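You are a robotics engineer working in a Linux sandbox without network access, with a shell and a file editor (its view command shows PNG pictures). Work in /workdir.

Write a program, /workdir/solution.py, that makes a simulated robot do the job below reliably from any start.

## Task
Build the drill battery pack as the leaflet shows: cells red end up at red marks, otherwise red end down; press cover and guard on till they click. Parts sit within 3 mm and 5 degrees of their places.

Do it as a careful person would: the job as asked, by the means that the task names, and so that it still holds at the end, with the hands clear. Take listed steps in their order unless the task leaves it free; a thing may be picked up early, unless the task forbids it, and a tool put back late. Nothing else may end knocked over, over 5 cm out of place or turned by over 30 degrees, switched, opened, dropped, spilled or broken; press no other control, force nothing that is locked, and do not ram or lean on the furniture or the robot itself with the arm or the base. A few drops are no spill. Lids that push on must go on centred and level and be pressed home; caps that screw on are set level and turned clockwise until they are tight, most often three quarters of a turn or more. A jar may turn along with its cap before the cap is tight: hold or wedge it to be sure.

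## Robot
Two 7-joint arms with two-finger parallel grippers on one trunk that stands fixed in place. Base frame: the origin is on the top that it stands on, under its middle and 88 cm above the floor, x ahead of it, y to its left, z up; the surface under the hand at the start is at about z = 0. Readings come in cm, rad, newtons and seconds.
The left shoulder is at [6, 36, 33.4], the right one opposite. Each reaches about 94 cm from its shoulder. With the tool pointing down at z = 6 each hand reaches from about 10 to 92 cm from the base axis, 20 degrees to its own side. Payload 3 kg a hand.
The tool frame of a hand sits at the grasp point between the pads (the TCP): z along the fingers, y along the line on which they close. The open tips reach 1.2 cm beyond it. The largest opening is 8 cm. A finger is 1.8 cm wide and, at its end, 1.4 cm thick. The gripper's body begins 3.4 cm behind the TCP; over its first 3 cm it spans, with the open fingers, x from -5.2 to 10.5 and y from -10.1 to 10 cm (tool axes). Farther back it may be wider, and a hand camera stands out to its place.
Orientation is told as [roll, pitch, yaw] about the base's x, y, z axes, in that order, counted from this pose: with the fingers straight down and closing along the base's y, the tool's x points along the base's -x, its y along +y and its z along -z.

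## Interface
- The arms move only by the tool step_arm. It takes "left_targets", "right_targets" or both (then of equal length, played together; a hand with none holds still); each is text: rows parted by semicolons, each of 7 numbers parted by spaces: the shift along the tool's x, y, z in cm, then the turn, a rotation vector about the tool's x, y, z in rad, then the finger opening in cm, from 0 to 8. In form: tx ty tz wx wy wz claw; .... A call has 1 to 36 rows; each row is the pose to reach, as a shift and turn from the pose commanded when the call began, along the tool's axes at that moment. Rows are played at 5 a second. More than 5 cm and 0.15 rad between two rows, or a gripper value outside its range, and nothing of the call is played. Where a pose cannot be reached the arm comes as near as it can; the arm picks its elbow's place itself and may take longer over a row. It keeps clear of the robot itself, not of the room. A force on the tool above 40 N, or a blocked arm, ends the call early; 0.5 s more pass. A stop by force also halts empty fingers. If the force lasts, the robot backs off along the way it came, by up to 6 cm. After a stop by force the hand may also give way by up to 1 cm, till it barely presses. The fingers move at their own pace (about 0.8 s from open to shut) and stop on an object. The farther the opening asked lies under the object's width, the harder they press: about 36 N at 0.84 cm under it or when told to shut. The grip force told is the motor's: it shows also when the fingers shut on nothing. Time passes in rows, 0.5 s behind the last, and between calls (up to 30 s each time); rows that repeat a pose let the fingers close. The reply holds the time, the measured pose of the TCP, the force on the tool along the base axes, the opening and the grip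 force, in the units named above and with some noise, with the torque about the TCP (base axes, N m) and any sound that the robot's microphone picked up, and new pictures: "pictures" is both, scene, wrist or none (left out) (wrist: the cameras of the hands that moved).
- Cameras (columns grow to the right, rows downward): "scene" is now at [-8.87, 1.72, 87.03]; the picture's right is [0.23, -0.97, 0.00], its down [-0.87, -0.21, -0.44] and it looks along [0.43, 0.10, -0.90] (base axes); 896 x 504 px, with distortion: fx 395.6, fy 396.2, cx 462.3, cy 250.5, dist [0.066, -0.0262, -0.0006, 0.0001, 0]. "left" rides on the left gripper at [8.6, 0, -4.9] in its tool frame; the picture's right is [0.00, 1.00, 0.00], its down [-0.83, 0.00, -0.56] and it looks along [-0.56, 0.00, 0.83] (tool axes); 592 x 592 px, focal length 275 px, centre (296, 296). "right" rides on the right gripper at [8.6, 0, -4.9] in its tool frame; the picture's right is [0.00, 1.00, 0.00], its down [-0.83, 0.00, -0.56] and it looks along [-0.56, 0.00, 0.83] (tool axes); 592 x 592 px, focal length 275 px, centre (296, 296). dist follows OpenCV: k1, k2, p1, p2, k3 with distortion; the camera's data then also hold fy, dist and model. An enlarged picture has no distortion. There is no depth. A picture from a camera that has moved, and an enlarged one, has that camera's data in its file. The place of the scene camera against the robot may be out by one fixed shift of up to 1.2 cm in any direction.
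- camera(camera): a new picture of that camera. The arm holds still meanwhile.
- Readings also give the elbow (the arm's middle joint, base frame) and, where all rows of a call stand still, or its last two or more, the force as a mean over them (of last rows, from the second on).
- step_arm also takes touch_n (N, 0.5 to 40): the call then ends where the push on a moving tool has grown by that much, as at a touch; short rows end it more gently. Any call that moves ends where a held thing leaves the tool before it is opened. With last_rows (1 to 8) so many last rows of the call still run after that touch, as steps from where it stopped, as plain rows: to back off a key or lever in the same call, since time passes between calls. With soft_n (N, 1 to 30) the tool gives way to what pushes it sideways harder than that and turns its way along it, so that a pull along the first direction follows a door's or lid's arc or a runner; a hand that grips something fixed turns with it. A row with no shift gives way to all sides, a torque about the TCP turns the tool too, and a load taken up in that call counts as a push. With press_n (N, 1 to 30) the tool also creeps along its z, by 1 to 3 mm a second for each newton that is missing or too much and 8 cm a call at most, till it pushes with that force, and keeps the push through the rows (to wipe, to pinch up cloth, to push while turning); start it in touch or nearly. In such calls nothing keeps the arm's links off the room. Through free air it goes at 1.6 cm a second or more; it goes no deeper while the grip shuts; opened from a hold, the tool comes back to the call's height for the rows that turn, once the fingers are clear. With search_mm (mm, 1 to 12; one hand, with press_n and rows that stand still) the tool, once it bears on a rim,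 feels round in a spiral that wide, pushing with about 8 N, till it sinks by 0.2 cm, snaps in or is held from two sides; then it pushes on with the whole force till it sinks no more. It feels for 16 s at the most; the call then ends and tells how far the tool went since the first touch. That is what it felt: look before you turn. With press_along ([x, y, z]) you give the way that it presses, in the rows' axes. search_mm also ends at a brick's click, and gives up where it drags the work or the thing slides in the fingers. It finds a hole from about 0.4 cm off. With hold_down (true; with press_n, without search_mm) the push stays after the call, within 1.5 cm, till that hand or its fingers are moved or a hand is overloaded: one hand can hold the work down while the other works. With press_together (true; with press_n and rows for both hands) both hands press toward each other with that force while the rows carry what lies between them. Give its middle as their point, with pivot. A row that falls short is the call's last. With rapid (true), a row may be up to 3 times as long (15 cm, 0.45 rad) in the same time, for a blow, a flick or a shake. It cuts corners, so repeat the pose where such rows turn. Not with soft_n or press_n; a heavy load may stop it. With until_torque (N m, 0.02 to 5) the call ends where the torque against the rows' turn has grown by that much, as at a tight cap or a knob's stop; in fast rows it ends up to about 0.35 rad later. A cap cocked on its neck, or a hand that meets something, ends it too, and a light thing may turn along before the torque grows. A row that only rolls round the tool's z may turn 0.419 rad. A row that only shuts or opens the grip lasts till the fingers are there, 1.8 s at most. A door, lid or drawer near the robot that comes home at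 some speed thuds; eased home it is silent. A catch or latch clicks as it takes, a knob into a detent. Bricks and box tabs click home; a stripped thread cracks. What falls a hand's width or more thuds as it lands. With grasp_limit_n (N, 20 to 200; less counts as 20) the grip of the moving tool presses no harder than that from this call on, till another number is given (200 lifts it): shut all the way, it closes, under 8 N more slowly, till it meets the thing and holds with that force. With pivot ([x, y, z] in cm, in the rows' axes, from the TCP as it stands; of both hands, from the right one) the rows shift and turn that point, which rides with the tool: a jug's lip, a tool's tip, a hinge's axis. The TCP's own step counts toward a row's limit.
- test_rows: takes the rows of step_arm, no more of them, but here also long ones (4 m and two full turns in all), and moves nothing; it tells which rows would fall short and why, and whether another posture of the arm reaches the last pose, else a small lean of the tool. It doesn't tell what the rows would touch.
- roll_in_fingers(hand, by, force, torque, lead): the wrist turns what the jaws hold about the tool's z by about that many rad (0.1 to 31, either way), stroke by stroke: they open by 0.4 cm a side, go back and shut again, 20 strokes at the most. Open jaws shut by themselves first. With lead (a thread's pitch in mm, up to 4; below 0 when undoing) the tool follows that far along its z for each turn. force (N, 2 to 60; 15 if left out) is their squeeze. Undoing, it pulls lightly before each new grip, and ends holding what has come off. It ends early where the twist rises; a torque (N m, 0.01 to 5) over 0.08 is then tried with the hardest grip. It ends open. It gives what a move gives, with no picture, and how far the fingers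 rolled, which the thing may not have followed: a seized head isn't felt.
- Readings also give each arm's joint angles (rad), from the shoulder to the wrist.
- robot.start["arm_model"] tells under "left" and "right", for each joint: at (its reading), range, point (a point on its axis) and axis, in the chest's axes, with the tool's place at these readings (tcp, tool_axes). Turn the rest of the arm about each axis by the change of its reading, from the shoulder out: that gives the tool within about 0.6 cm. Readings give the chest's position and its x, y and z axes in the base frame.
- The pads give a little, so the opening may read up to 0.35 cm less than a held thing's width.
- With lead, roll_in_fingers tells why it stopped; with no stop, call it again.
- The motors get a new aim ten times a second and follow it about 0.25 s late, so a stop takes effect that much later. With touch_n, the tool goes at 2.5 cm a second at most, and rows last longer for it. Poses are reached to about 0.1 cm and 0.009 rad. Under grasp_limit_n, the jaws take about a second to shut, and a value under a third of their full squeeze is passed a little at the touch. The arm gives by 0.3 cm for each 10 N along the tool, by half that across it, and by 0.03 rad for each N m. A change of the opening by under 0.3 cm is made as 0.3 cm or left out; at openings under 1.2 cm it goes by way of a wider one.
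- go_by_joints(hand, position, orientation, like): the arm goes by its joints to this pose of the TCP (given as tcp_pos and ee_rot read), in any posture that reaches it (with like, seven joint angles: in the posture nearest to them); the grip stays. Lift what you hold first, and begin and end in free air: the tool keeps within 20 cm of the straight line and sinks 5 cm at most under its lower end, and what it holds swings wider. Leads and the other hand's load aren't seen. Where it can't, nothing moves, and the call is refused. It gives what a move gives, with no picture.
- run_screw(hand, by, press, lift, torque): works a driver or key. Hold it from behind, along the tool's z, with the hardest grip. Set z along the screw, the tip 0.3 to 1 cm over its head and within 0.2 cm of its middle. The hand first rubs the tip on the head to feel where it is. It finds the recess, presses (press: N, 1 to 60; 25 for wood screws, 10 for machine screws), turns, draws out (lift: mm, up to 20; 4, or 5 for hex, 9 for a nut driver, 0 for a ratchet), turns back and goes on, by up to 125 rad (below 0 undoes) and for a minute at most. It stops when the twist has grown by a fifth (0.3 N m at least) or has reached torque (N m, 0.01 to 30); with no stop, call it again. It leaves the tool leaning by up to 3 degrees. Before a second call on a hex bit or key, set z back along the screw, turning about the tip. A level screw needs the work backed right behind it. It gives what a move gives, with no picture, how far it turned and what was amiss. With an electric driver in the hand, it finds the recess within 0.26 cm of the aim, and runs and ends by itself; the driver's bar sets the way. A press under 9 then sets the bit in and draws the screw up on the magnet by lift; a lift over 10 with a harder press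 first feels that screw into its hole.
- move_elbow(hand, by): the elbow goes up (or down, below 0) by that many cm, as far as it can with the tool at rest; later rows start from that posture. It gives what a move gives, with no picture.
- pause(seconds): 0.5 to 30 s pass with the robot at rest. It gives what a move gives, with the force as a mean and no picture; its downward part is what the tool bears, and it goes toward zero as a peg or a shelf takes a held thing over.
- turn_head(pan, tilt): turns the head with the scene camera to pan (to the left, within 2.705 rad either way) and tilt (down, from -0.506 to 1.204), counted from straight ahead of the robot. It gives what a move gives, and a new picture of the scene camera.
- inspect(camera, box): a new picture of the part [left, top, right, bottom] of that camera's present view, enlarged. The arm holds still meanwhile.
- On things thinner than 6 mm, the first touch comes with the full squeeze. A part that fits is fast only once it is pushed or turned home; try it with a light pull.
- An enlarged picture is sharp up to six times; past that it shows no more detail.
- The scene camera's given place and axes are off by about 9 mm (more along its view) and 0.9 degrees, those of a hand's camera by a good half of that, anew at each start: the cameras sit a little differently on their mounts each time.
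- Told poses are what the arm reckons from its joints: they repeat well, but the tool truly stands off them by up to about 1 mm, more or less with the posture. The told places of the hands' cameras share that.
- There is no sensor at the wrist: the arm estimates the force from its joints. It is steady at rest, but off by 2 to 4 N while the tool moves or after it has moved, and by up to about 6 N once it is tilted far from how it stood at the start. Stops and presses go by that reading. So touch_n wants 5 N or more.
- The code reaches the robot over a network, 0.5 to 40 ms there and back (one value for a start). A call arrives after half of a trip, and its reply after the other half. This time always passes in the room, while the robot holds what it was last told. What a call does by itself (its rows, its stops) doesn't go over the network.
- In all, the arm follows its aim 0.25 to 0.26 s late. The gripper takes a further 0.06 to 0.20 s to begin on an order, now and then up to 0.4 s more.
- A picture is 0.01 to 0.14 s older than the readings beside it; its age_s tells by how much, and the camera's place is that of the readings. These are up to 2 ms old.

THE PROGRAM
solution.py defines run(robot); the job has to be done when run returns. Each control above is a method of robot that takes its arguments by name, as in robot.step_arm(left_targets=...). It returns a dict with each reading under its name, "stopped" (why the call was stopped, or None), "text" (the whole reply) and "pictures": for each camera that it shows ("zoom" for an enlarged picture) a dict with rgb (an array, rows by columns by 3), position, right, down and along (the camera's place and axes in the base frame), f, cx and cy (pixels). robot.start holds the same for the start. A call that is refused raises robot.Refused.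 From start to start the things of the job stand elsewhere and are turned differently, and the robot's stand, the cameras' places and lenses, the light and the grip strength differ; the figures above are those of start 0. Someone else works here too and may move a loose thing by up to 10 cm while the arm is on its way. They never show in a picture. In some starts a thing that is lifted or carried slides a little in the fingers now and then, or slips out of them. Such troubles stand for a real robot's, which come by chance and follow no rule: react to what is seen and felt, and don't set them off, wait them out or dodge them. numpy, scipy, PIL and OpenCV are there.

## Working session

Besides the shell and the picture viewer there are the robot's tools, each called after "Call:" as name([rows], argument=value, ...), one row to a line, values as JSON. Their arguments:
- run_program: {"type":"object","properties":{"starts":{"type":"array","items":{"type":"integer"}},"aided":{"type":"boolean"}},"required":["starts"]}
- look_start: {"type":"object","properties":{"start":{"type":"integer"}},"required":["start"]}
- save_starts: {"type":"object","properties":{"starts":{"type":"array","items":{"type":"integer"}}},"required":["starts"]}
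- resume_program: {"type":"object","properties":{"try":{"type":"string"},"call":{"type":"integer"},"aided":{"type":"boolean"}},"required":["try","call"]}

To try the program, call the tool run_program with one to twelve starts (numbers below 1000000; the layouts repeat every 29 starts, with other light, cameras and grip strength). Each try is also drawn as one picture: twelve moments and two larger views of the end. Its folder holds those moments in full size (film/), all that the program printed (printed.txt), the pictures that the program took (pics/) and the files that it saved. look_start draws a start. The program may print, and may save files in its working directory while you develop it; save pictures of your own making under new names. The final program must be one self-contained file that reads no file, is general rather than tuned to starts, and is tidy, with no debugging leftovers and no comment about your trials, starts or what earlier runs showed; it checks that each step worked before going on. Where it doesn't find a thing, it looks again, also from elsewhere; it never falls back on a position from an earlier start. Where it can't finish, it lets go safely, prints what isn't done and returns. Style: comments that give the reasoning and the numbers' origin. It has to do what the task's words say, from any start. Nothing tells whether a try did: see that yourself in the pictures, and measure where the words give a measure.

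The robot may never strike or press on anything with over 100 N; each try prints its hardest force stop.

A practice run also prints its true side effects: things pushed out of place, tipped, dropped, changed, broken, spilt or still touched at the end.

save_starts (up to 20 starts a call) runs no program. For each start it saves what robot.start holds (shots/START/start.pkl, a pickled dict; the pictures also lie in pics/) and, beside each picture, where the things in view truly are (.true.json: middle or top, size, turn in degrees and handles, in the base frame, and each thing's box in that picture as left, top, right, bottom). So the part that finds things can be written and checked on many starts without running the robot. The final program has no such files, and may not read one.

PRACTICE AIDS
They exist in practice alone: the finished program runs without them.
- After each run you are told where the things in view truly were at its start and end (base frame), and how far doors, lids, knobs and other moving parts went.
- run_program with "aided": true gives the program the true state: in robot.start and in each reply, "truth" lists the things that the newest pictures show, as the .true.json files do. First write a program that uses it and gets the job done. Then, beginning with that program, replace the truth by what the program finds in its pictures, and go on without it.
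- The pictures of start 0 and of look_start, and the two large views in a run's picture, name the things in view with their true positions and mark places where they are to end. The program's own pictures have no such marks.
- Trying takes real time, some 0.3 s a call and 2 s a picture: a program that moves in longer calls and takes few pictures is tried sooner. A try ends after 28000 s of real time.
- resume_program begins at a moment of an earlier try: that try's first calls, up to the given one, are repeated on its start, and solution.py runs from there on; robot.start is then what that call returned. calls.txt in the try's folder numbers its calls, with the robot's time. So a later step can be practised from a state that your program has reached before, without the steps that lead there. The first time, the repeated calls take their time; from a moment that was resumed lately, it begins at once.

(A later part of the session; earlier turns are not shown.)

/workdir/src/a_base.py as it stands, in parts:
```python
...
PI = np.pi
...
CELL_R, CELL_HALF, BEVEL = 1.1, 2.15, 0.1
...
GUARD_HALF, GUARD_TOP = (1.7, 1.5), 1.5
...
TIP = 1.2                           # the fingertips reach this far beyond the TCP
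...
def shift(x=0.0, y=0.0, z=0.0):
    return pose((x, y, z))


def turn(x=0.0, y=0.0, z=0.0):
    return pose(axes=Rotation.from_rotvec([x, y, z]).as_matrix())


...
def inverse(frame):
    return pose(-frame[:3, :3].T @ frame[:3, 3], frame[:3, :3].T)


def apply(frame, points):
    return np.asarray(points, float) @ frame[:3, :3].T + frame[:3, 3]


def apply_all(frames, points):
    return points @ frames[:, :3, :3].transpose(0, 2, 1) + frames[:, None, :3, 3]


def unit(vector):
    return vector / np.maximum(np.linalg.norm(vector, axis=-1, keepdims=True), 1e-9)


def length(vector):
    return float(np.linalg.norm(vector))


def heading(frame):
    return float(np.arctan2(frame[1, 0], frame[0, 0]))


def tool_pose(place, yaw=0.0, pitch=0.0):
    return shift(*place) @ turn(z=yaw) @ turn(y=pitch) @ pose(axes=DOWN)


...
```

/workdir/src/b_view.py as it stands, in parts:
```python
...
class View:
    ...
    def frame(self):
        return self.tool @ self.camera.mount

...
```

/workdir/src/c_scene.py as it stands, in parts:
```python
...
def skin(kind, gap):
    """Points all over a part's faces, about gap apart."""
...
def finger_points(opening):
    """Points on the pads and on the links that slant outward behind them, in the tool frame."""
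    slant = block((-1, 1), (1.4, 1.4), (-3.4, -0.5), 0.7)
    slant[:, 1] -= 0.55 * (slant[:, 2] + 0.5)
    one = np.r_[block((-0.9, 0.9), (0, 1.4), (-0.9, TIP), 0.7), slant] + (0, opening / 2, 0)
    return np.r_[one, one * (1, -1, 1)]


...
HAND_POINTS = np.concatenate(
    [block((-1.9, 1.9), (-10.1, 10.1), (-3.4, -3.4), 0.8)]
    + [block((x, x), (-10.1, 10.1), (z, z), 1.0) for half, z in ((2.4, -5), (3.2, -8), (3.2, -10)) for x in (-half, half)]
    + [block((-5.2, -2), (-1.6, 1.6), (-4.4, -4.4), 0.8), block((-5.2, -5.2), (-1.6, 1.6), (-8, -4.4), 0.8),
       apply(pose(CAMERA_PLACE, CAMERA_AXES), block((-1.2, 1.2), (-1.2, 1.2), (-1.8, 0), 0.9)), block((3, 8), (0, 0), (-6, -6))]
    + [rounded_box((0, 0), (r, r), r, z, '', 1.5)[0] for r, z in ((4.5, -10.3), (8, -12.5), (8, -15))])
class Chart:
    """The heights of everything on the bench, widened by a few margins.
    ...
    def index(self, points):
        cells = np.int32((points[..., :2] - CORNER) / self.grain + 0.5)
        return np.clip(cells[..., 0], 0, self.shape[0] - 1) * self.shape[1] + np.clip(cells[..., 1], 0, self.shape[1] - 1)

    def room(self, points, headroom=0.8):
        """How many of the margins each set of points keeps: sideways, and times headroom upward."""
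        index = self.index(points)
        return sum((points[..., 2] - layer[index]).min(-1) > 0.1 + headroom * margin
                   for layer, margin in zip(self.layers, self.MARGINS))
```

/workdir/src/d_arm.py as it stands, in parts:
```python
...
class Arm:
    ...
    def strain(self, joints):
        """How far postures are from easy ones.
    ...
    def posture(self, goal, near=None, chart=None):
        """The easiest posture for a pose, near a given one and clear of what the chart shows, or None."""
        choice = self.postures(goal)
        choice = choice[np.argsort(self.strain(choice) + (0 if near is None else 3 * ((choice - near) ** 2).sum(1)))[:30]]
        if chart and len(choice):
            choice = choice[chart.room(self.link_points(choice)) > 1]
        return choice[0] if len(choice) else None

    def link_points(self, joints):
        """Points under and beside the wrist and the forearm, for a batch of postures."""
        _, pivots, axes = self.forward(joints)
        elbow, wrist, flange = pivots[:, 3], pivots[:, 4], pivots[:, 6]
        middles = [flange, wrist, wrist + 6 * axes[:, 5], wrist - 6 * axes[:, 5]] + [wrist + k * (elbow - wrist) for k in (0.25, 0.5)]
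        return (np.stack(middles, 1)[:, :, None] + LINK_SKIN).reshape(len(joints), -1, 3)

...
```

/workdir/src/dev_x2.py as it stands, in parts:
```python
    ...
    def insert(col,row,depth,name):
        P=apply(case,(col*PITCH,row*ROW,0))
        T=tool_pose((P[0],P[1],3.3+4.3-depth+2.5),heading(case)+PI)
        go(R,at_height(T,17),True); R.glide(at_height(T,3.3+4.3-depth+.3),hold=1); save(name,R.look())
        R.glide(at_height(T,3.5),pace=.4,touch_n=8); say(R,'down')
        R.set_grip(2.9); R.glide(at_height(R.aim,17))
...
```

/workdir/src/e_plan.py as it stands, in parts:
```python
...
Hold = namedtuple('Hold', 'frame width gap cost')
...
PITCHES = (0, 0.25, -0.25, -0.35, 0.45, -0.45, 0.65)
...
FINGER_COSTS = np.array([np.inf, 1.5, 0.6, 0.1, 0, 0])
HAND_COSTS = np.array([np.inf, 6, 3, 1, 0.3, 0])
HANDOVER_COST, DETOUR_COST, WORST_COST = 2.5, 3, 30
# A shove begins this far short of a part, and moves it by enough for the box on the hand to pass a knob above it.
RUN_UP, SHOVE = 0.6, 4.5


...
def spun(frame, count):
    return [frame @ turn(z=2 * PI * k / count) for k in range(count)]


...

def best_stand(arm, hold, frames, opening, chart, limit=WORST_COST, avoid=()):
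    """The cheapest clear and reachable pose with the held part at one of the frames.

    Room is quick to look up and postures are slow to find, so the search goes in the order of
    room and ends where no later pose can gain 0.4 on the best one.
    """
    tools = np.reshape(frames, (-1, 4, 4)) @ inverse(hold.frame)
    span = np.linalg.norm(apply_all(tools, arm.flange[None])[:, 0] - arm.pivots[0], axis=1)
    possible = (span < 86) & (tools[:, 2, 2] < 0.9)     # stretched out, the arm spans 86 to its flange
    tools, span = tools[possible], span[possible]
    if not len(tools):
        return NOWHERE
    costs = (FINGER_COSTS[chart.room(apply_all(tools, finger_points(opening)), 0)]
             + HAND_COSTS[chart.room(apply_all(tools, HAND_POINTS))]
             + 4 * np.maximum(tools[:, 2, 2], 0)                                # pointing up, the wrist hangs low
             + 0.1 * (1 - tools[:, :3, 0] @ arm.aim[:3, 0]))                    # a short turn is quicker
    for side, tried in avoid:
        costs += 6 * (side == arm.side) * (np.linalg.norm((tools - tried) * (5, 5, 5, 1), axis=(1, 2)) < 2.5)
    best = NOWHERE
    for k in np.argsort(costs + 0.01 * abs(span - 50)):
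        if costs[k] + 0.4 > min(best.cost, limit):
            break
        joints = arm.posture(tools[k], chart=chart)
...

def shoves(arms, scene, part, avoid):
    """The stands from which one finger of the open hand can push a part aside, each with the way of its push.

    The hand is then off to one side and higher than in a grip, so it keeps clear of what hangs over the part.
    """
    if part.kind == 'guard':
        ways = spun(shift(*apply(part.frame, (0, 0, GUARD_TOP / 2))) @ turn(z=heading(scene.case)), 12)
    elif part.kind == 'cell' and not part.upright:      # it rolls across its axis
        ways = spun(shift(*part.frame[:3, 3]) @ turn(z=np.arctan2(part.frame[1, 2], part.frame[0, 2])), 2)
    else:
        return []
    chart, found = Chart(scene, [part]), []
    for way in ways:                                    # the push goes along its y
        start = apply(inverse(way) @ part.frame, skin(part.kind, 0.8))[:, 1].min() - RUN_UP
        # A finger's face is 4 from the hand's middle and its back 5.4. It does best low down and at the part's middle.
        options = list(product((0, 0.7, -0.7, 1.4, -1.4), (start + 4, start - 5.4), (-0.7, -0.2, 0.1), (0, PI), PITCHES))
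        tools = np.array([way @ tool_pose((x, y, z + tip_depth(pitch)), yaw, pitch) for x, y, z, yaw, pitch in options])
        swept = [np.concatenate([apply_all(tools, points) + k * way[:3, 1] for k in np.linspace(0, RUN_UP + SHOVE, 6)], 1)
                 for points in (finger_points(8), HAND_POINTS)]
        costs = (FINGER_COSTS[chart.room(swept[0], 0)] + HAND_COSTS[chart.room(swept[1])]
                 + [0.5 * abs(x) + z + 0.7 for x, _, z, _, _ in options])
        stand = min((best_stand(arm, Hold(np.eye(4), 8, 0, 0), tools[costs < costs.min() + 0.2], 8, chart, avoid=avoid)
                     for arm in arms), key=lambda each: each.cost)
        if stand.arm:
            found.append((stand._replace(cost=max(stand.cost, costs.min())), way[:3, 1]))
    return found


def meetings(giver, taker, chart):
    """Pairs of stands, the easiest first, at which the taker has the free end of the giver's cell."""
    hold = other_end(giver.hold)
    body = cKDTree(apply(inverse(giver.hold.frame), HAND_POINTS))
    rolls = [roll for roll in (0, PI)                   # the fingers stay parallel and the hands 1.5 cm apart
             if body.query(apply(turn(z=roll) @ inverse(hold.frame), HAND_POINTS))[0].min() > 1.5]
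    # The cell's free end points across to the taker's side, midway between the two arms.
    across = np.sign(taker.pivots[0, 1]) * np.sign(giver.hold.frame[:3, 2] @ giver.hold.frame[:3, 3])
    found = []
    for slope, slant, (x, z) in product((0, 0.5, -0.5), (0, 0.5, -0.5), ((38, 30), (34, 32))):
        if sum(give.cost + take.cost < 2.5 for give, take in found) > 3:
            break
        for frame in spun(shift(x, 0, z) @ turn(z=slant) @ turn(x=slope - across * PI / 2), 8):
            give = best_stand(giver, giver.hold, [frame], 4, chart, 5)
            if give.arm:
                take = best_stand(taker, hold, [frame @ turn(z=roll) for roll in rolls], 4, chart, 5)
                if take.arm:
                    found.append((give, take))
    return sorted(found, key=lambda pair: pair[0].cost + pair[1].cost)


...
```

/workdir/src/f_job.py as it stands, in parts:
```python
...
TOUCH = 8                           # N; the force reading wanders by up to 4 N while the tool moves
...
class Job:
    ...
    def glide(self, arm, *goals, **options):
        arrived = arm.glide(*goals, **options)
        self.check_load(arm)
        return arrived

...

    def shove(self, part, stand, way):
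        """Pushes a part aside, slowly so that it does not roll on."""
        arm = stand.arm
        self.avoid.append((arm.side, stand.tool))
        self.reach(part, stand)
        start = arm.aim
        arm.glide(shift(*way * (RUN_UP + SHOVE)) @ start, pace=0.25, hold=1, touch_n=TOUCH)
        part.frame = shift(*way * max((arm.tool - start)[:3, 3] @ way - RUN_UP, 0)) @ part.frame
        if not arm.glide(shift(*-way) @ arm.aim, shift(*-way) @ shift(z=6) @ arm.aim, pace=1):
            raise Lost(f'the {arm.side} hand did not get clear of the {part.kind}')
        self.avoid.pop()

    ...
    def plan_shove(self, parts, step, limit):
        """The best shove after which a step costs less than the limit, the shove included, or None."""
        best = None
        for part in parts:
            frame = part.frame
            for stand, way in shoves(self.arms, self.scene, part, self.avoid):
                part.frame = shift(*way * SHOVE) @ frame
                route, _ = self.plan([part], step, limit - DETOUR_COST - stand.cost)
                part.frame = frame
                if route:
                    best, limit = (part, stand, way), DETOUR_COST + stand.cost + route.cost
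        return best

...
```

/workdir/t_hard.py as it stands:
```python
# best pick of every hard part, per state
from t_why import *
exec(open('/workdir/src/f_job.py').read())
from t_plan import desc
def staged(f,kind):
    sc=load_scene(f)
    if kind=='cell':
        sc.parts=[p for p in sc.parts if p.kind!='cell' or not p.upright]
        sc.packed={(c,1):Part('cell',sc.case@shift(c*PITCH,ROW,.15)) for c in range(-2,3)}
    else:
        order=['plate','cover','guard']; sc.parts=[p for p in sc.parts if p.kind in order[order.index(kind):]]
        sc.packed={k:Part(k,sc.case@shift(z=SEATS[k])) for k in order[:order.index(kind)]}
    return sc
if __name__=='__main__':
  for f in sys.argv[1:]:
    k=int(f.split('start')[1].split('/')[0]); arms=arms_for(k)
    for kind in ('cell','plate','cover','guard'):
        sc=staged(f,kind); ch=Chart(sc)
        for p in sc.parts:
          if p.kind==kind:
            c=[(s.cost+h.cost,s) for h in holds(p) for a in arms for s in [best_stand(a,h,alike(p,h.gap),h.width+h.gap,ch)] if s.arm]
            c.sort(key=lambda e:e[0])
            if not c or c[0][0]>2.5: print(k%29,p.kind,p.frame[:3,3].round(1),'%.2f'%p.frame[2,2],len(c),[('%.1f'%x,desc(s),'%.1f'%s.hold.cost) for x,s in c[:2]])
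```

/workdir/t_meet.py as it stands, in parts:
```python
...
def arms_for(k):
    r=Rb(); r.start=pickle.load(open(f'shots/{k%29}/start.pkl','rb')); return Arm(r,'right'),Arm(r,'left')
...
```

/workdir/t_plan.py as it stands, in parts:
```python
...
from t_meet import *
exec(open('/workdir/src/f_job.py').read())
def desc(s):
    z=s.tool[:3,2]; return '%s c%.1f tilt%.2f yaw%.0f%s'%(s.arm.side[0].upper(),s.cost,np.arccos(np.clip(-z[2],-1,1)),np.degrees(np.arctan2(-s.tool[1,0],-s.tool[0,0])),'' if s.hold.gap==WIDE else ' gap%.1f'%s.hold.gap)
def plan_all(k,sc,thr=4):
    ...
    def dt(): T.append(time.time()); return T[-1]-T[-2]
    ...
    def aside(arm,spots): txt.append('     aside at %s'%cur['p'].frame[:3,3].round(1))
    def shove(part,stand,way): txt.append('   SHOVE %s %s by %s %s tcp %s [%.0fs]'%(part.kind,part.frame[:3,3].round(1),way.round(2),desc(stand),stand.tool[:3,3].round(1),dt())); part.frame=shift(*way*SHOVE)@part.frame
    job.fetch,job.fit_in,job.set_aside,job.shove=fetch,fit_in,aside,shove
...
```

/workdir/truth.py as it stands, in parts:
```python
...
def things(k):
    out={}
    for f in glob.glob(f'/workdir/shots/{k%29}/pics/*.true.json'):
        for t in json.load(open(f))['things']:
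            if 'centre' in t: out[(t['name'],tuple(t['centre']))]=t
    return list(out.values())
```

```bash
cd /workdir && cp /tmp/src_bak_c7/e_plan.py src/e_plan.py && python - <<'E'
p='src/e_plan.py'; s=open(p).read()
a=s.index("def shoves("); b=s.index("def meetings(")
s=s[:a]+'''def shoves(arms, scene, part, avoid):
    """The stands from which one finger of the open hand can push a part aside, each with the way it goes.

    The hand is then off to one side, and higher than in a grip, the more so as it rolls onto that
    finger. So it keeps clear of what hangs over the part.
    """
    if part.kind == 'guard':
        ways = spun(shift(*apply(part.frame, (0, 0, GUARD_TOP / 2))) @ turn(z=heading(scene.case)), 12)
    elif part.kind == 'cell' and not part.upright:      # it rolls across its axis
        ways = spun(shift(*part.frame[:3, 3]) @ turn(z=np.arctan2(part.frame[1, 2], part.frame[0, 2])), 2)
    else:
        return []
    chart, found = Chart(scene, [part]), []
    for way in ways:                                    # the push goes along its y
        body = apply(inverse(way) @ part.frame, skin(part.kind, 0.8))
        # The fingertip's lowest corner pushes, best low down and at the part's middle. A finger's
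        # face lies 4 from the hand's middle, and its back 5.4.
        options = list(product(np.linspace(-0.85, 0.85, 5) * min(body[:, 0].max(), CELL_HALF), (-0.5, -0.15, 0.2),
                               ((4, 0), (4, 0.3), (-5.4, 0)), (0, PI), PITCHES))
        tools = np.array([way @ shift(x, body[:, 1].min() - RUN_UP, z) @ turn(x=roll) @ tool_pose((0, face, 0), yaw, pitch)
                          @ shift(0.9 * np.sign(pitch), 0, -TIP) for x, z, (face, roll), yaw, pitch in options])
        costs, worst = np.array([0.5 * abs(x) + z + 0.5 + 2 * roll for x, z, (_, roll), _, _ in options]), 0
        for distance in np.arange(0, RUN_UP + max(SHOVES) + 0.1, 0.5):
            moved = shift(*distance * way[:3, 1])
            worst = np.maximum(worst, stand_costs(moved @ tools, 8, chart))
            if distance > 2 and not chart.room(apply(moved @ way, body) + (0, 0, 0.4), 0):
                break                                   # the part itself would meet something
            if distance - RUN_UP in SHOVES:
                easy = tools[costs + worst < (costs + worst).min() + 0.5]
                stand = min((best_stand(arm, Hold(np.eye(4), 8, 0, 0), easy, 8, chart, avoid=avoid) for arm in arms),
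                            key=lambda each: each.cost)
                if stand.arm:
                    found.append((stand._replace(cost=max(stand.cost, (costs + worst).min())), (distance - RUN_UP) * way[:3, 1]))
    return found


'''+s[b:]
s=s.replace("""# A shove begins this far short of a part, and moves it by enough for the box on the hand to pass a knob above it.
RUN_UP, SHOVE = 0.6, 4.5
""","""# A shove begins this far short of a part, and moves it by once or twice the width of the box on the hand.
RUN_UP, SHOVES = 0.5, (3.5, 7.0)
""")
s=s.replace('''def best_stand(arm,''','''def stand_costs(tools, opening, chart):
    """The costs of poses of the tool for coming close to things."""
    return (FINGER_COSTS[chart.room(apply_all(tools, finger_points(opening)), 0)]
            + HAND_COSTS[chart.room(apply_all(tools, HAND_POINTS))])


def best_stand(arm,''')
s=s.replace('''    costs = (FINGER_COSTS[chart.room(apply_all(tools, finger_points(opening)), 0)]
             + HAND_COSTS[chart.room(apply_all(tools, HAND_POINTS))]
             + 4 * np.maximum''','''    costs = (stand_costs(tools, opening, chart)
             + 4 * np.maximum''')
open(p,'w').write(s)
p='src/f_job.py'; s=open(p).read()
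s=s.replace('''        start = arm.aim
        arm.glide(shift(*way * (RUN_UP + SHOVE)) @ start, pace=0.25, hold=1, touch_n=TOUCH)
''','''        start, way = arm.aim, unit(move)
        arm.glide(shift(*move + way * RUN_UP) @ start, pace=0.25, hold=1, touch_n=TOUCH)
''').replace("def shove(self, part, stand, way):","def shove(self, part, stand, move):")
s=s.replace('''            for stand, way in shoves(self.arms, self.scene, part, self.avoid):
                part.frame = shift(*way * SHOVE) @ frame''','''            for stand, move in shoves(self.arms, self.scene, part, self.avoid):
                part.frame = shift(*move) @ frame''').replace("best, limit = (part, stand, way),","best, limit = (part, stand, move),")
open(p,'w').write(s)
p='t_plan.py'; s=open(p).read()
s=s.replace("shift(*way*SHOVE)@","shift(*way)@").replace("stand.tool[:3,3].round(1),dt()","(stand.tool[:3,3].round(1),stand.tool[:3,1].round(2)),dt()")
open(p,'w').write(s)
E
python t_plan.py 2 55 & python t_plan.py 32 49 51 52 42; wait
```

```text
3 11s
   4.4 cell (32,45) R c0.8 tilt0.45 yaw-119 -> R c2.8 tilt0.45 yaw-90 [1s]
   13.0 guard (44,14 lying) R c3.3 tilt0.45 yaw3 gap2.6 -> R c0.5 tilt0.45 yaw90 [5s]
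     aside at [36.3 -6.2  0.9]
2 18s
   6.3 cell (29,45) R c0.9 tilt0.45 yaw-122 -> R c4.6 tilt0.45 yaw-90 [1s]
   9.7 cell (47,46 lying) L c1.0 tilt0.25 yaw23 gap2.6 -> R c0.2 tilt0.00 yaw135 meet 8 1.2 [6s]
     aside at [24.7 30.7  3. ]
   FAIL (2, -1) no hand can take the cell
   6.5 guard (24,41) R c4.1 tilt0.65 yaw-72 -> R c0.7 tilt0.65 yaw90 [5s]
26 8s
   6.8 cell (32,45) R c0.8 tilt0.45 yaw-121 -> L c2.7 tilt0.00 yaw90 meet 18 1.8 [0s]
   FAIL (2, -1) no hand can take the cell
20 17s
   SHOVE cell [46.3 40.8  1.1] by [ 0.15 -7.    0.  ] L c1.5 tilt0.35 yaw1 gap0.0 tcp (array([45.9, 38.4,  2.4]), array([-0.02,  1.  ,  0.  ])) [7s]
   FAIL guard no hand can take the guard
22 25s
   SHOVE guard [42.7  8.7  0.9] by [ 0. -7.  0.] L c3.8 tilt0.45 yaw0 gap0.0 tcp (array([44.5,  7.1,  2.7]), array([-0.,  1.,  0.])) [22s]
23 27s
   6.8 cell (44,21) L c1.9 tilt0.45 yaw105 -> R c1.6 tilt0.00 yaw-90 meet 16 1.7 [0s]
   5.3 cell (30,49) L c1.0 tilt0.65 yaw-15 -> L c2.5 tilt0.65 yaw-90 [0s]
   SHOVE guard [41.2 13.9  0.9] by [ 0. -7.  0.] R c4.4 tilt0.45 yaw-180 gap0.0 tcp (array([40. , 12.3,  3.4]), array([ 0., -1.,  0.])) [21s]
   7.8 guard (41,7) R c1.3 tilt0.25 yaw32 gap2.6 -> R c0.3 tilt0.25 yaw0 [3s]
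     aside at [37.7 -6.2  0.9]
13 36s
   7.8 cell (37,51 lying) L c2.0 tilt0.33 yaw89 -> R c0.1 tilt0.00 yaw-90 meet 8 0.9 [2s]
     aside at [26.1 -1.8  3. ]
   10.6 cell (30,51 lying) L c3.9 tilt0.33 yaw102 gap2.6 -> R c1.0 tilt0.00 yaw-90 meet 8 0.9 [6s]
   9.5 guard (43,17) R c2.0 tilt0.45 yaw-43 gap2.6 -> R c0.6 tilt0.45 yaw0 [25s]
     aside at [37.7 -6.2  0.9]
```

```bash
cd /workdir && cat > tmp/h9.py <<'E'
import sys; sys.path.insert(0,'/workdir')
from t_hard import *
def probe(k,kind,near):
    sc=staged(f'tmp/st/start{k}/state.pkl',kind)
    part=min([p for p in sc.parts if p.kind==kind],key=lambda p:length(p.frame[:2,3]-near)); arms=arms_for(k)
    print(k%29,part.frame[:3,3].round(1),part.frame[:3,2].round(2)); t=time.time()
    for st,mv in shoves(arms,sc,part,[]): print('  ',desc(st),st.tool[:3,3].round(1),st.tool[:3,1].round(2),mv.round(1))
    print(time.time()-t)
probe(2,'cell',(46,15)); probe(55,'cell',(46,15)); probe(49,'guard',(0,0))
E
python tmp/h9.py
```

```text
2 [46.  14.9  1.1] [ 1.   -0.03 -0.  ]
0.899289608001709
26 [45.3 15.2  1.1] [ 1.    0.06 -0.  ]
0.5509085655212402
20 [44.2 14.9  0.7] [ 0.28 -0.01  0.96]
3.450615644454956
```

```bash
cd /workdir && python - <<'E'
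p='src/e_plan.py'; s=open(p).read()
s=s.replace('''            if distance > 2 and not chart.room(apply(moved @ way, body) + (0, 0, 0.4), 0):
                break                                   # the part itself would meet something
            if distance - RUN_UP in SHOVES:
''','''            if distance - RUN_UP in SHOVES and chart.room(apply(moved @ way, 0.5 * body), 0):     # the part needs room too
''')
open(p,'w').write(s)
E
python tmp/h9.py
```

```text
2 [46.  14.9  1.1] [ 1.   -0.03 -0.  ]
   R c6.7 tilt0.54 yaw-10 gap0.0 [44.5 16.7  3.9] [0.03 0.95 0.3 ] [0.1 3.5 0. ]
   R c6.7 tilt0.54 yaw-10 gap0.0 [44.5 16.7  3.9] [0.03 0.95 0.3 ] [0.2 7.  0. ]
   R c6.7 tilt0.54 yaw6 gap0.0 [44.4 13.1  3.9] [ 0.03  0.95 -0.3 ] [-0.1 -3.5  0. ]
   R c6.7 tilt0.54 yaw6 gap0.0 [44.4 13.1  3.9] [ 0.03  0.95 -0.3 ] [-0.2 -7.   0. ]
1.116389513015747
26 [45.3 15.2  1.1] [ 1.    0.06 -0.  ]
   R c8.8 tilt0.54 yaw-5 gap0.0 [43.7 16.9  3.9] [-0.06  0.95  0.3 ] [-0.2  3.5  0. ]
   R c8.8 tilt0.54 yaw-5 gap0.0 [43.7 16.9  3.9] [-0.06  0.95  0.3 ] [-0.4  7.   0. ]
   R c4.7 tilt0.35 yaw3 gap0.0 [43.5 22.1  2.7] [-0.06  1.    0.  ] [ 0.2 -3.5  0. ]
   R c5.8 tilt0.54 yaw12 gap0.0 [43.9 13.4  3.9] [-0.06  0.95 -0.3 ] [ 0.4 -7.   0. ]
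1.1772384643554688
20 [44.2 14.9  0.7] [ 0.28 -0.01  0.96]
5.781705617904663
```

```bash
cd /workdir && cat > tmp/h10.py <<'E'
import sys; sys.path.insert(0,'/workdir')
from t_hard import *
k,kind=int(sys.argv[1]),sys.argv[2]
scene=sc=staged(f'tmp/st/start{k}/state.pkl',kind); arms=arms_for(k)
part=[p for p in sc.parts if p.kind==kind][0]; chart=ch=Chart(sc,[part])
for way in spun(shift(*apply(part.frame, (0, 0, GUARD_TOP / 2))) @ turn(z=heading(scene.case)), 12):
    body = apply(inverse(way) @ part.frame, skin(part.kind, 0.8))
    options = list(product(np.linspace(-0.85, 0.85, 5) * min(body[:, 0].max(), CELL_HALF), (-0.5, -0.15, 0.2),
                               ((4, 0), (4, 0.3), (-5.4, 0)), (0, PI), PITCHES))
    tools = np.array([way @ shift(x, body[:, 1].min() - RUN_UP, z) @ turn(x=roll) @ tool_pose((0, face, 0), yaw, pitch)
                          @ shift(0.9 * np.sign(pitch), 0, -TIP) for x, z, (face, roll), yaw, pitch in options])
    for dist in (3.5,7):
        sw=[np.concatenate([apply_all(tools,pts)+d*way[:3,1] for d in np.linspace(0,.5+dist,8)],1) for pts in (finger_points(8),HAND_POINTS)]
        fr,hr=ch.room(sw[0],0),ch.room(sw[1])
        G=(sw[1][...,2]-ch.layers[0][ch.index(sw[1])]); g=G.min(1)
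        i=np.argmax(np.where(fr>0,hr+np.minimum(g,1),-99)); j=G[i].argmin()
        st=[None if q is None else (round(float(a.strain(q[None])[0]),1),int(ch.room(a.link_points(q[None]))[0])) for a in arms for q in [a.posture(tools[i])]]
        print(way[:2,1].round(1),dist,'end',ch.room(apply(shift(*(dist+.5)*way[:3,1])@way,.5*body),0),np.round(np.hstack(options[i]),2),'f',fr[i],'h',hr[i],'%.2f'%g[i],tools[i][:3,3].round(1),st,HAND_POINTS[j%len(HAND_POINTS)].round(1),sw[1][i,j].round(1))
E
python tmp/h10.py 49 guard; python t_blk.py 49 guard 44 15 | head -8
```

```text
[1. 0.] 3.5 end 0 [-1.52 -0.5   4.    0.    0.    0.  ] f 0 h 0 -27.50 [45.9 16.4  2.1] [(0.8, 0), (0.0, 0)] [-1.9  2.3 -3.4] [48.3 14.5  5.5]
[1. 0.] 7 end 0 [-1.52 -0.5   4.    0.    0.    0.  ] f 0 h 0 -27.50 [45.9 16.4  2.1] [(0.8, 0), (0.0, 0)] [-1.9  2.3 -3.4] [48.3 14.5  5.5]
[0.9 0.5] 3.5 end 0 [-1.69 -0.5   4.    0.    0.    0.  ] f 0 h 0 -27.50 [45.  17.1  2.1] [(0.1, 0), (0.0, 0)] [-1.9  3.1 -3.4] [48.6 17.1  5.5]
[0.9 0.5] 7 end 0 [-1.69 -0.5   4.    0.    0.    0.  ] f 0 h 0 -27.50 [45.  17.1  2.1] [(0.1, 0), (0.0, 0)] [-1.9  3.1 -3.4] [48.6 17.1  5.5]
[0.5 0.9] 3.5 end 2 [-1.57  0.2  -5.4   0.    0.   -0.25] f 2 h 0 -2.50 [39.8  8.8  3. ] [(0.1, 3), (0.0, 3)] [ 9.6 -1.2 -4.2] [30.3 13.   4.7]
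[0.5 0.9] 7 end 0 [-1.57  0.2  -5.4   0.    0.   -0.35] f 2 h 0 -3.49 [39.7  8.9  3. ] [(0.3, 3), (0.7, 3)] [ 9.6 -1.2 -4.2] [30.  13.1  3.7]
[-0.  1.] 3.5 end 4 [-1.72  0.2   4.    0.    3.14  0.65] f 4 h 1 1.00 [42.7 16.6  3.1] [(0.3, 0), (0.9, 0)] [ -8.    0.  -12.5] [28.8 16.6  8.2]
[-0.  1.] 7 end 4 [-1.72  0.2   4.    0.    3.14  0.65] f 4 h 1 1.00 [42.7 16.6  3.1] [(0.3, 0), (0.9, 0)] [ -8.    0.  -12.5] [28.8 16.6  8.2]
[-0.5  0.9] 3.5 end 0 [-1.61  0.2   4.    0.3   0.   -0.45] f 3 h 0 -12.14 [42.9 15.   4.2] [(0.0, 4), (0.4, 3)] [ -1.1 -10.1  -3.4] [47.8  5.5  4.6]
[-0.5  0.9] 7 end 0 [-1.61  0.2   4.    0.3   0.   -0.45] f 3 h 0 -12.14 [42.9 15.   4.2] [(0.0, 4), (0.4, 3)] [ -1.1 -10.1  -3.4] [47.8  5.5  4.6]
[-0.9  0.5] 3.5 end 0 [-1.39 -0.5   4.    0.    0.    0.  ] f 0 h 0 -27.50 [42.3 14.5  2.1] [(0.0, 0), (0.0, 0)] [ -1.9 -10.1  -3.4] [52.  11.1  5.5]
[-0.9  0.5] 7 end 0 [-1.39 -0.5   4.    0.    0.    0.  ] f 0 h 0 -27.50 [42.3 14.5  2.1] [(0.0, 0), (0.0, 0)] [ -1.9 -10.1  -3.4] [52.  11.1  5.5]
[-1. -0.] 3.5 end 0 [-1.52 -0.5   4.    0.    0.    0.  ] f 0 h 0 -27.50 [43.  13.4  2.1] [(0.0, 0), (0.1, 0)] [-1.9 -8.5 -3.4] [51.5 15.3  5.5]
[-1. -0.] 7 end 0 [-1.52 -0.5   4.    0.    0.    0.  ] f 0 h 0 -27.50 [43.  13.4  2.1] [(0.0, 0), (0.1, 0)] [-1.9 -8.5 -3.4] [51.5 15.3  5.5]
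[-0.9 -0.5] 3.5 end 0 [-1.69 -0.5   4.    0.    0.    0.  ] f 0 h 0 -27.50 [43.9 12.6  2.1] [(0.0, 0), (0.1, 0)] [ -1.9 -10.1  -3.4] [51.7 19.3  5.5]
[-0.9 -0.5] 7 end 0 [-1.69 -0.5   4.    0.    0.    0.  ] f 0 h 0 -27.50 [43.9 12.6  2.1] [(0.0, 0), (0.1, 0)] [ -1.9 -10.1  -3.4] [51.7 19.3  5.5]
[-0.5 -0.9] 3.5 end 0 [1.57 0.2  4.   0.   0.   0.65] f 3 h 0 -1.58 [42.2 14.1  3.1] [(0.1, 2), (3.3, 2)] [-2.4 10.1 -5. ] [32.3  6.8  5.6]
[-0.5 -0.9] 7 end 0 [ 1.57  0.2   4.    0.3   3.14 -0.35] f 2 h 0 -2.76 [42.8 14.4  4.2] [(0.0, 0), (0.5, 3)] [ 9.6  1.2 -4.2] [31.8 16.1  4.5]
[ 0. -1.] 3.5 end 4 [ 1.72  0.2  -5.4   0.    0.    0.65] f 4 h 1 1.00 [42.7 22.6  3.1] [(0.2, 0), (1.2, 0)] [ -8.    0.  -12.5] [28.8 21.4  8.2]
[ 0. -1.] 7 end 4 [ 1.72  0.2  -5.4   0.    0.    0.65] f 4 h 0 -0.67 [42.7 22.6  3.1] [(0.2, 0), (1.2, 0)] [ -7.1   3.6 -12.5] [29.5 11.4  8.7]
[ 0.5 -0.9] 3.5 end 0 [-1.61 -0.5   4.    0.    0.    0.  ] f 0 h 0 -27.50 [46.6 14.4  2.1] [(0.0, 0), (0.0, 0)] [-1.1  5.4 -3.4] [48.4  9.1  5.5]
[ 0.5 -0.9] 7 end 0 [-1.61 -0.5   4.    0.    0.    0.  ] f 0 h 0 -27.50 [46.6 14.4  2.1] [(0.0, 0), (0.0, 0)] [-1.1  5.4 -3.4] [48.4  9.1  5.5]
[ 0.9 -0.5] 3.5 end 0 [-1.39 -0.5   4.    0.    0.    0.  ] f 0 h 0 -27.50 [46.6 15.3  2.1] [(0.0, 0), (0.0, 0)] [-1.9  3.1 -3.4] [48.3 12.1  5.5]
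[ 0.9 -0.5] 7 end 0 [-1.39 -0.5   4.    0.    0.    0.  ] f 0 h 0 -27.50 [46.6 15.3  2.1] [(0.0, 0), (0.0, 0)] [-1.9  3.1 -3.4] [48.3 12.1  5.5]
20 [44.25 14.89  0.68] [ 0.28 -0.01  0.96]
gap2.6 c6.2 [44.5 14.9  3. ] z [ 0.43  0.   -0.9 ] yaw0 f3 1.50  h0 0.10 [-4.4  0.8 -4.4] [46.5 15.7  8.9] [(0.2, 0), (1.1, 0)]
gap2.6 c6.2 [44.5 14.9  3. ] z [ 0.43  0.09 -0.9 ] yaw12 f2 1.08  h0 0.10 [-4.4  0.  -4.4] [46.5 15.3  8.9] [(0.2, 2), (0.3, 2)]
gap2.6 c6.2 [44.5 14.9  3. ] z [ 0.43 -0.08 -0.9 ] yaw-11 f3 1.08  h0 0.10 [-4.4  0.8 -4.4] [46.6 15.3  8.9] [(0.2, 3), (1.3, 0)]
gap2.6 c5.2 [44.5 14.9  2.7] z [ 0.43  0.   -0.9 ] yaw0 f3 1.25  h0 -0.15 [-4.4  0.8 -4.4] [46.5 15.7  8.6] [(0.2, 0), (1.1, 0)]
gap2.6 c5.2 [44.5 14.9  2.7] z [ 0.43  0.09 -0.9 ] yaw12 f2 0.83  h0 -0.15 [-4.4  0.  -4.4] [46.5 15.3  8.6] [(0.2, 2), (0.4, 2)]
gap2.6 c5.2 [44.5 14.9  2.7] z [ 0.43 -0.08 -0.9 ] yaw-11 f3 0.83  h0 -0.15 [-4.4  0.8 -4.4] [46.6 15.3  8.6] [(0.2, 3), (1.3, 0)]
gap2.6 c6.2 [44.5 14.9  3. ] z [ 0.4  -0.16 -0.9 ] yaw-22 f1 0.60  h0 -0.25 [-3.6  1.6 -4.4] [46.3 15.9  8.5] [(0.3, 3), (1.4, 0)]
```

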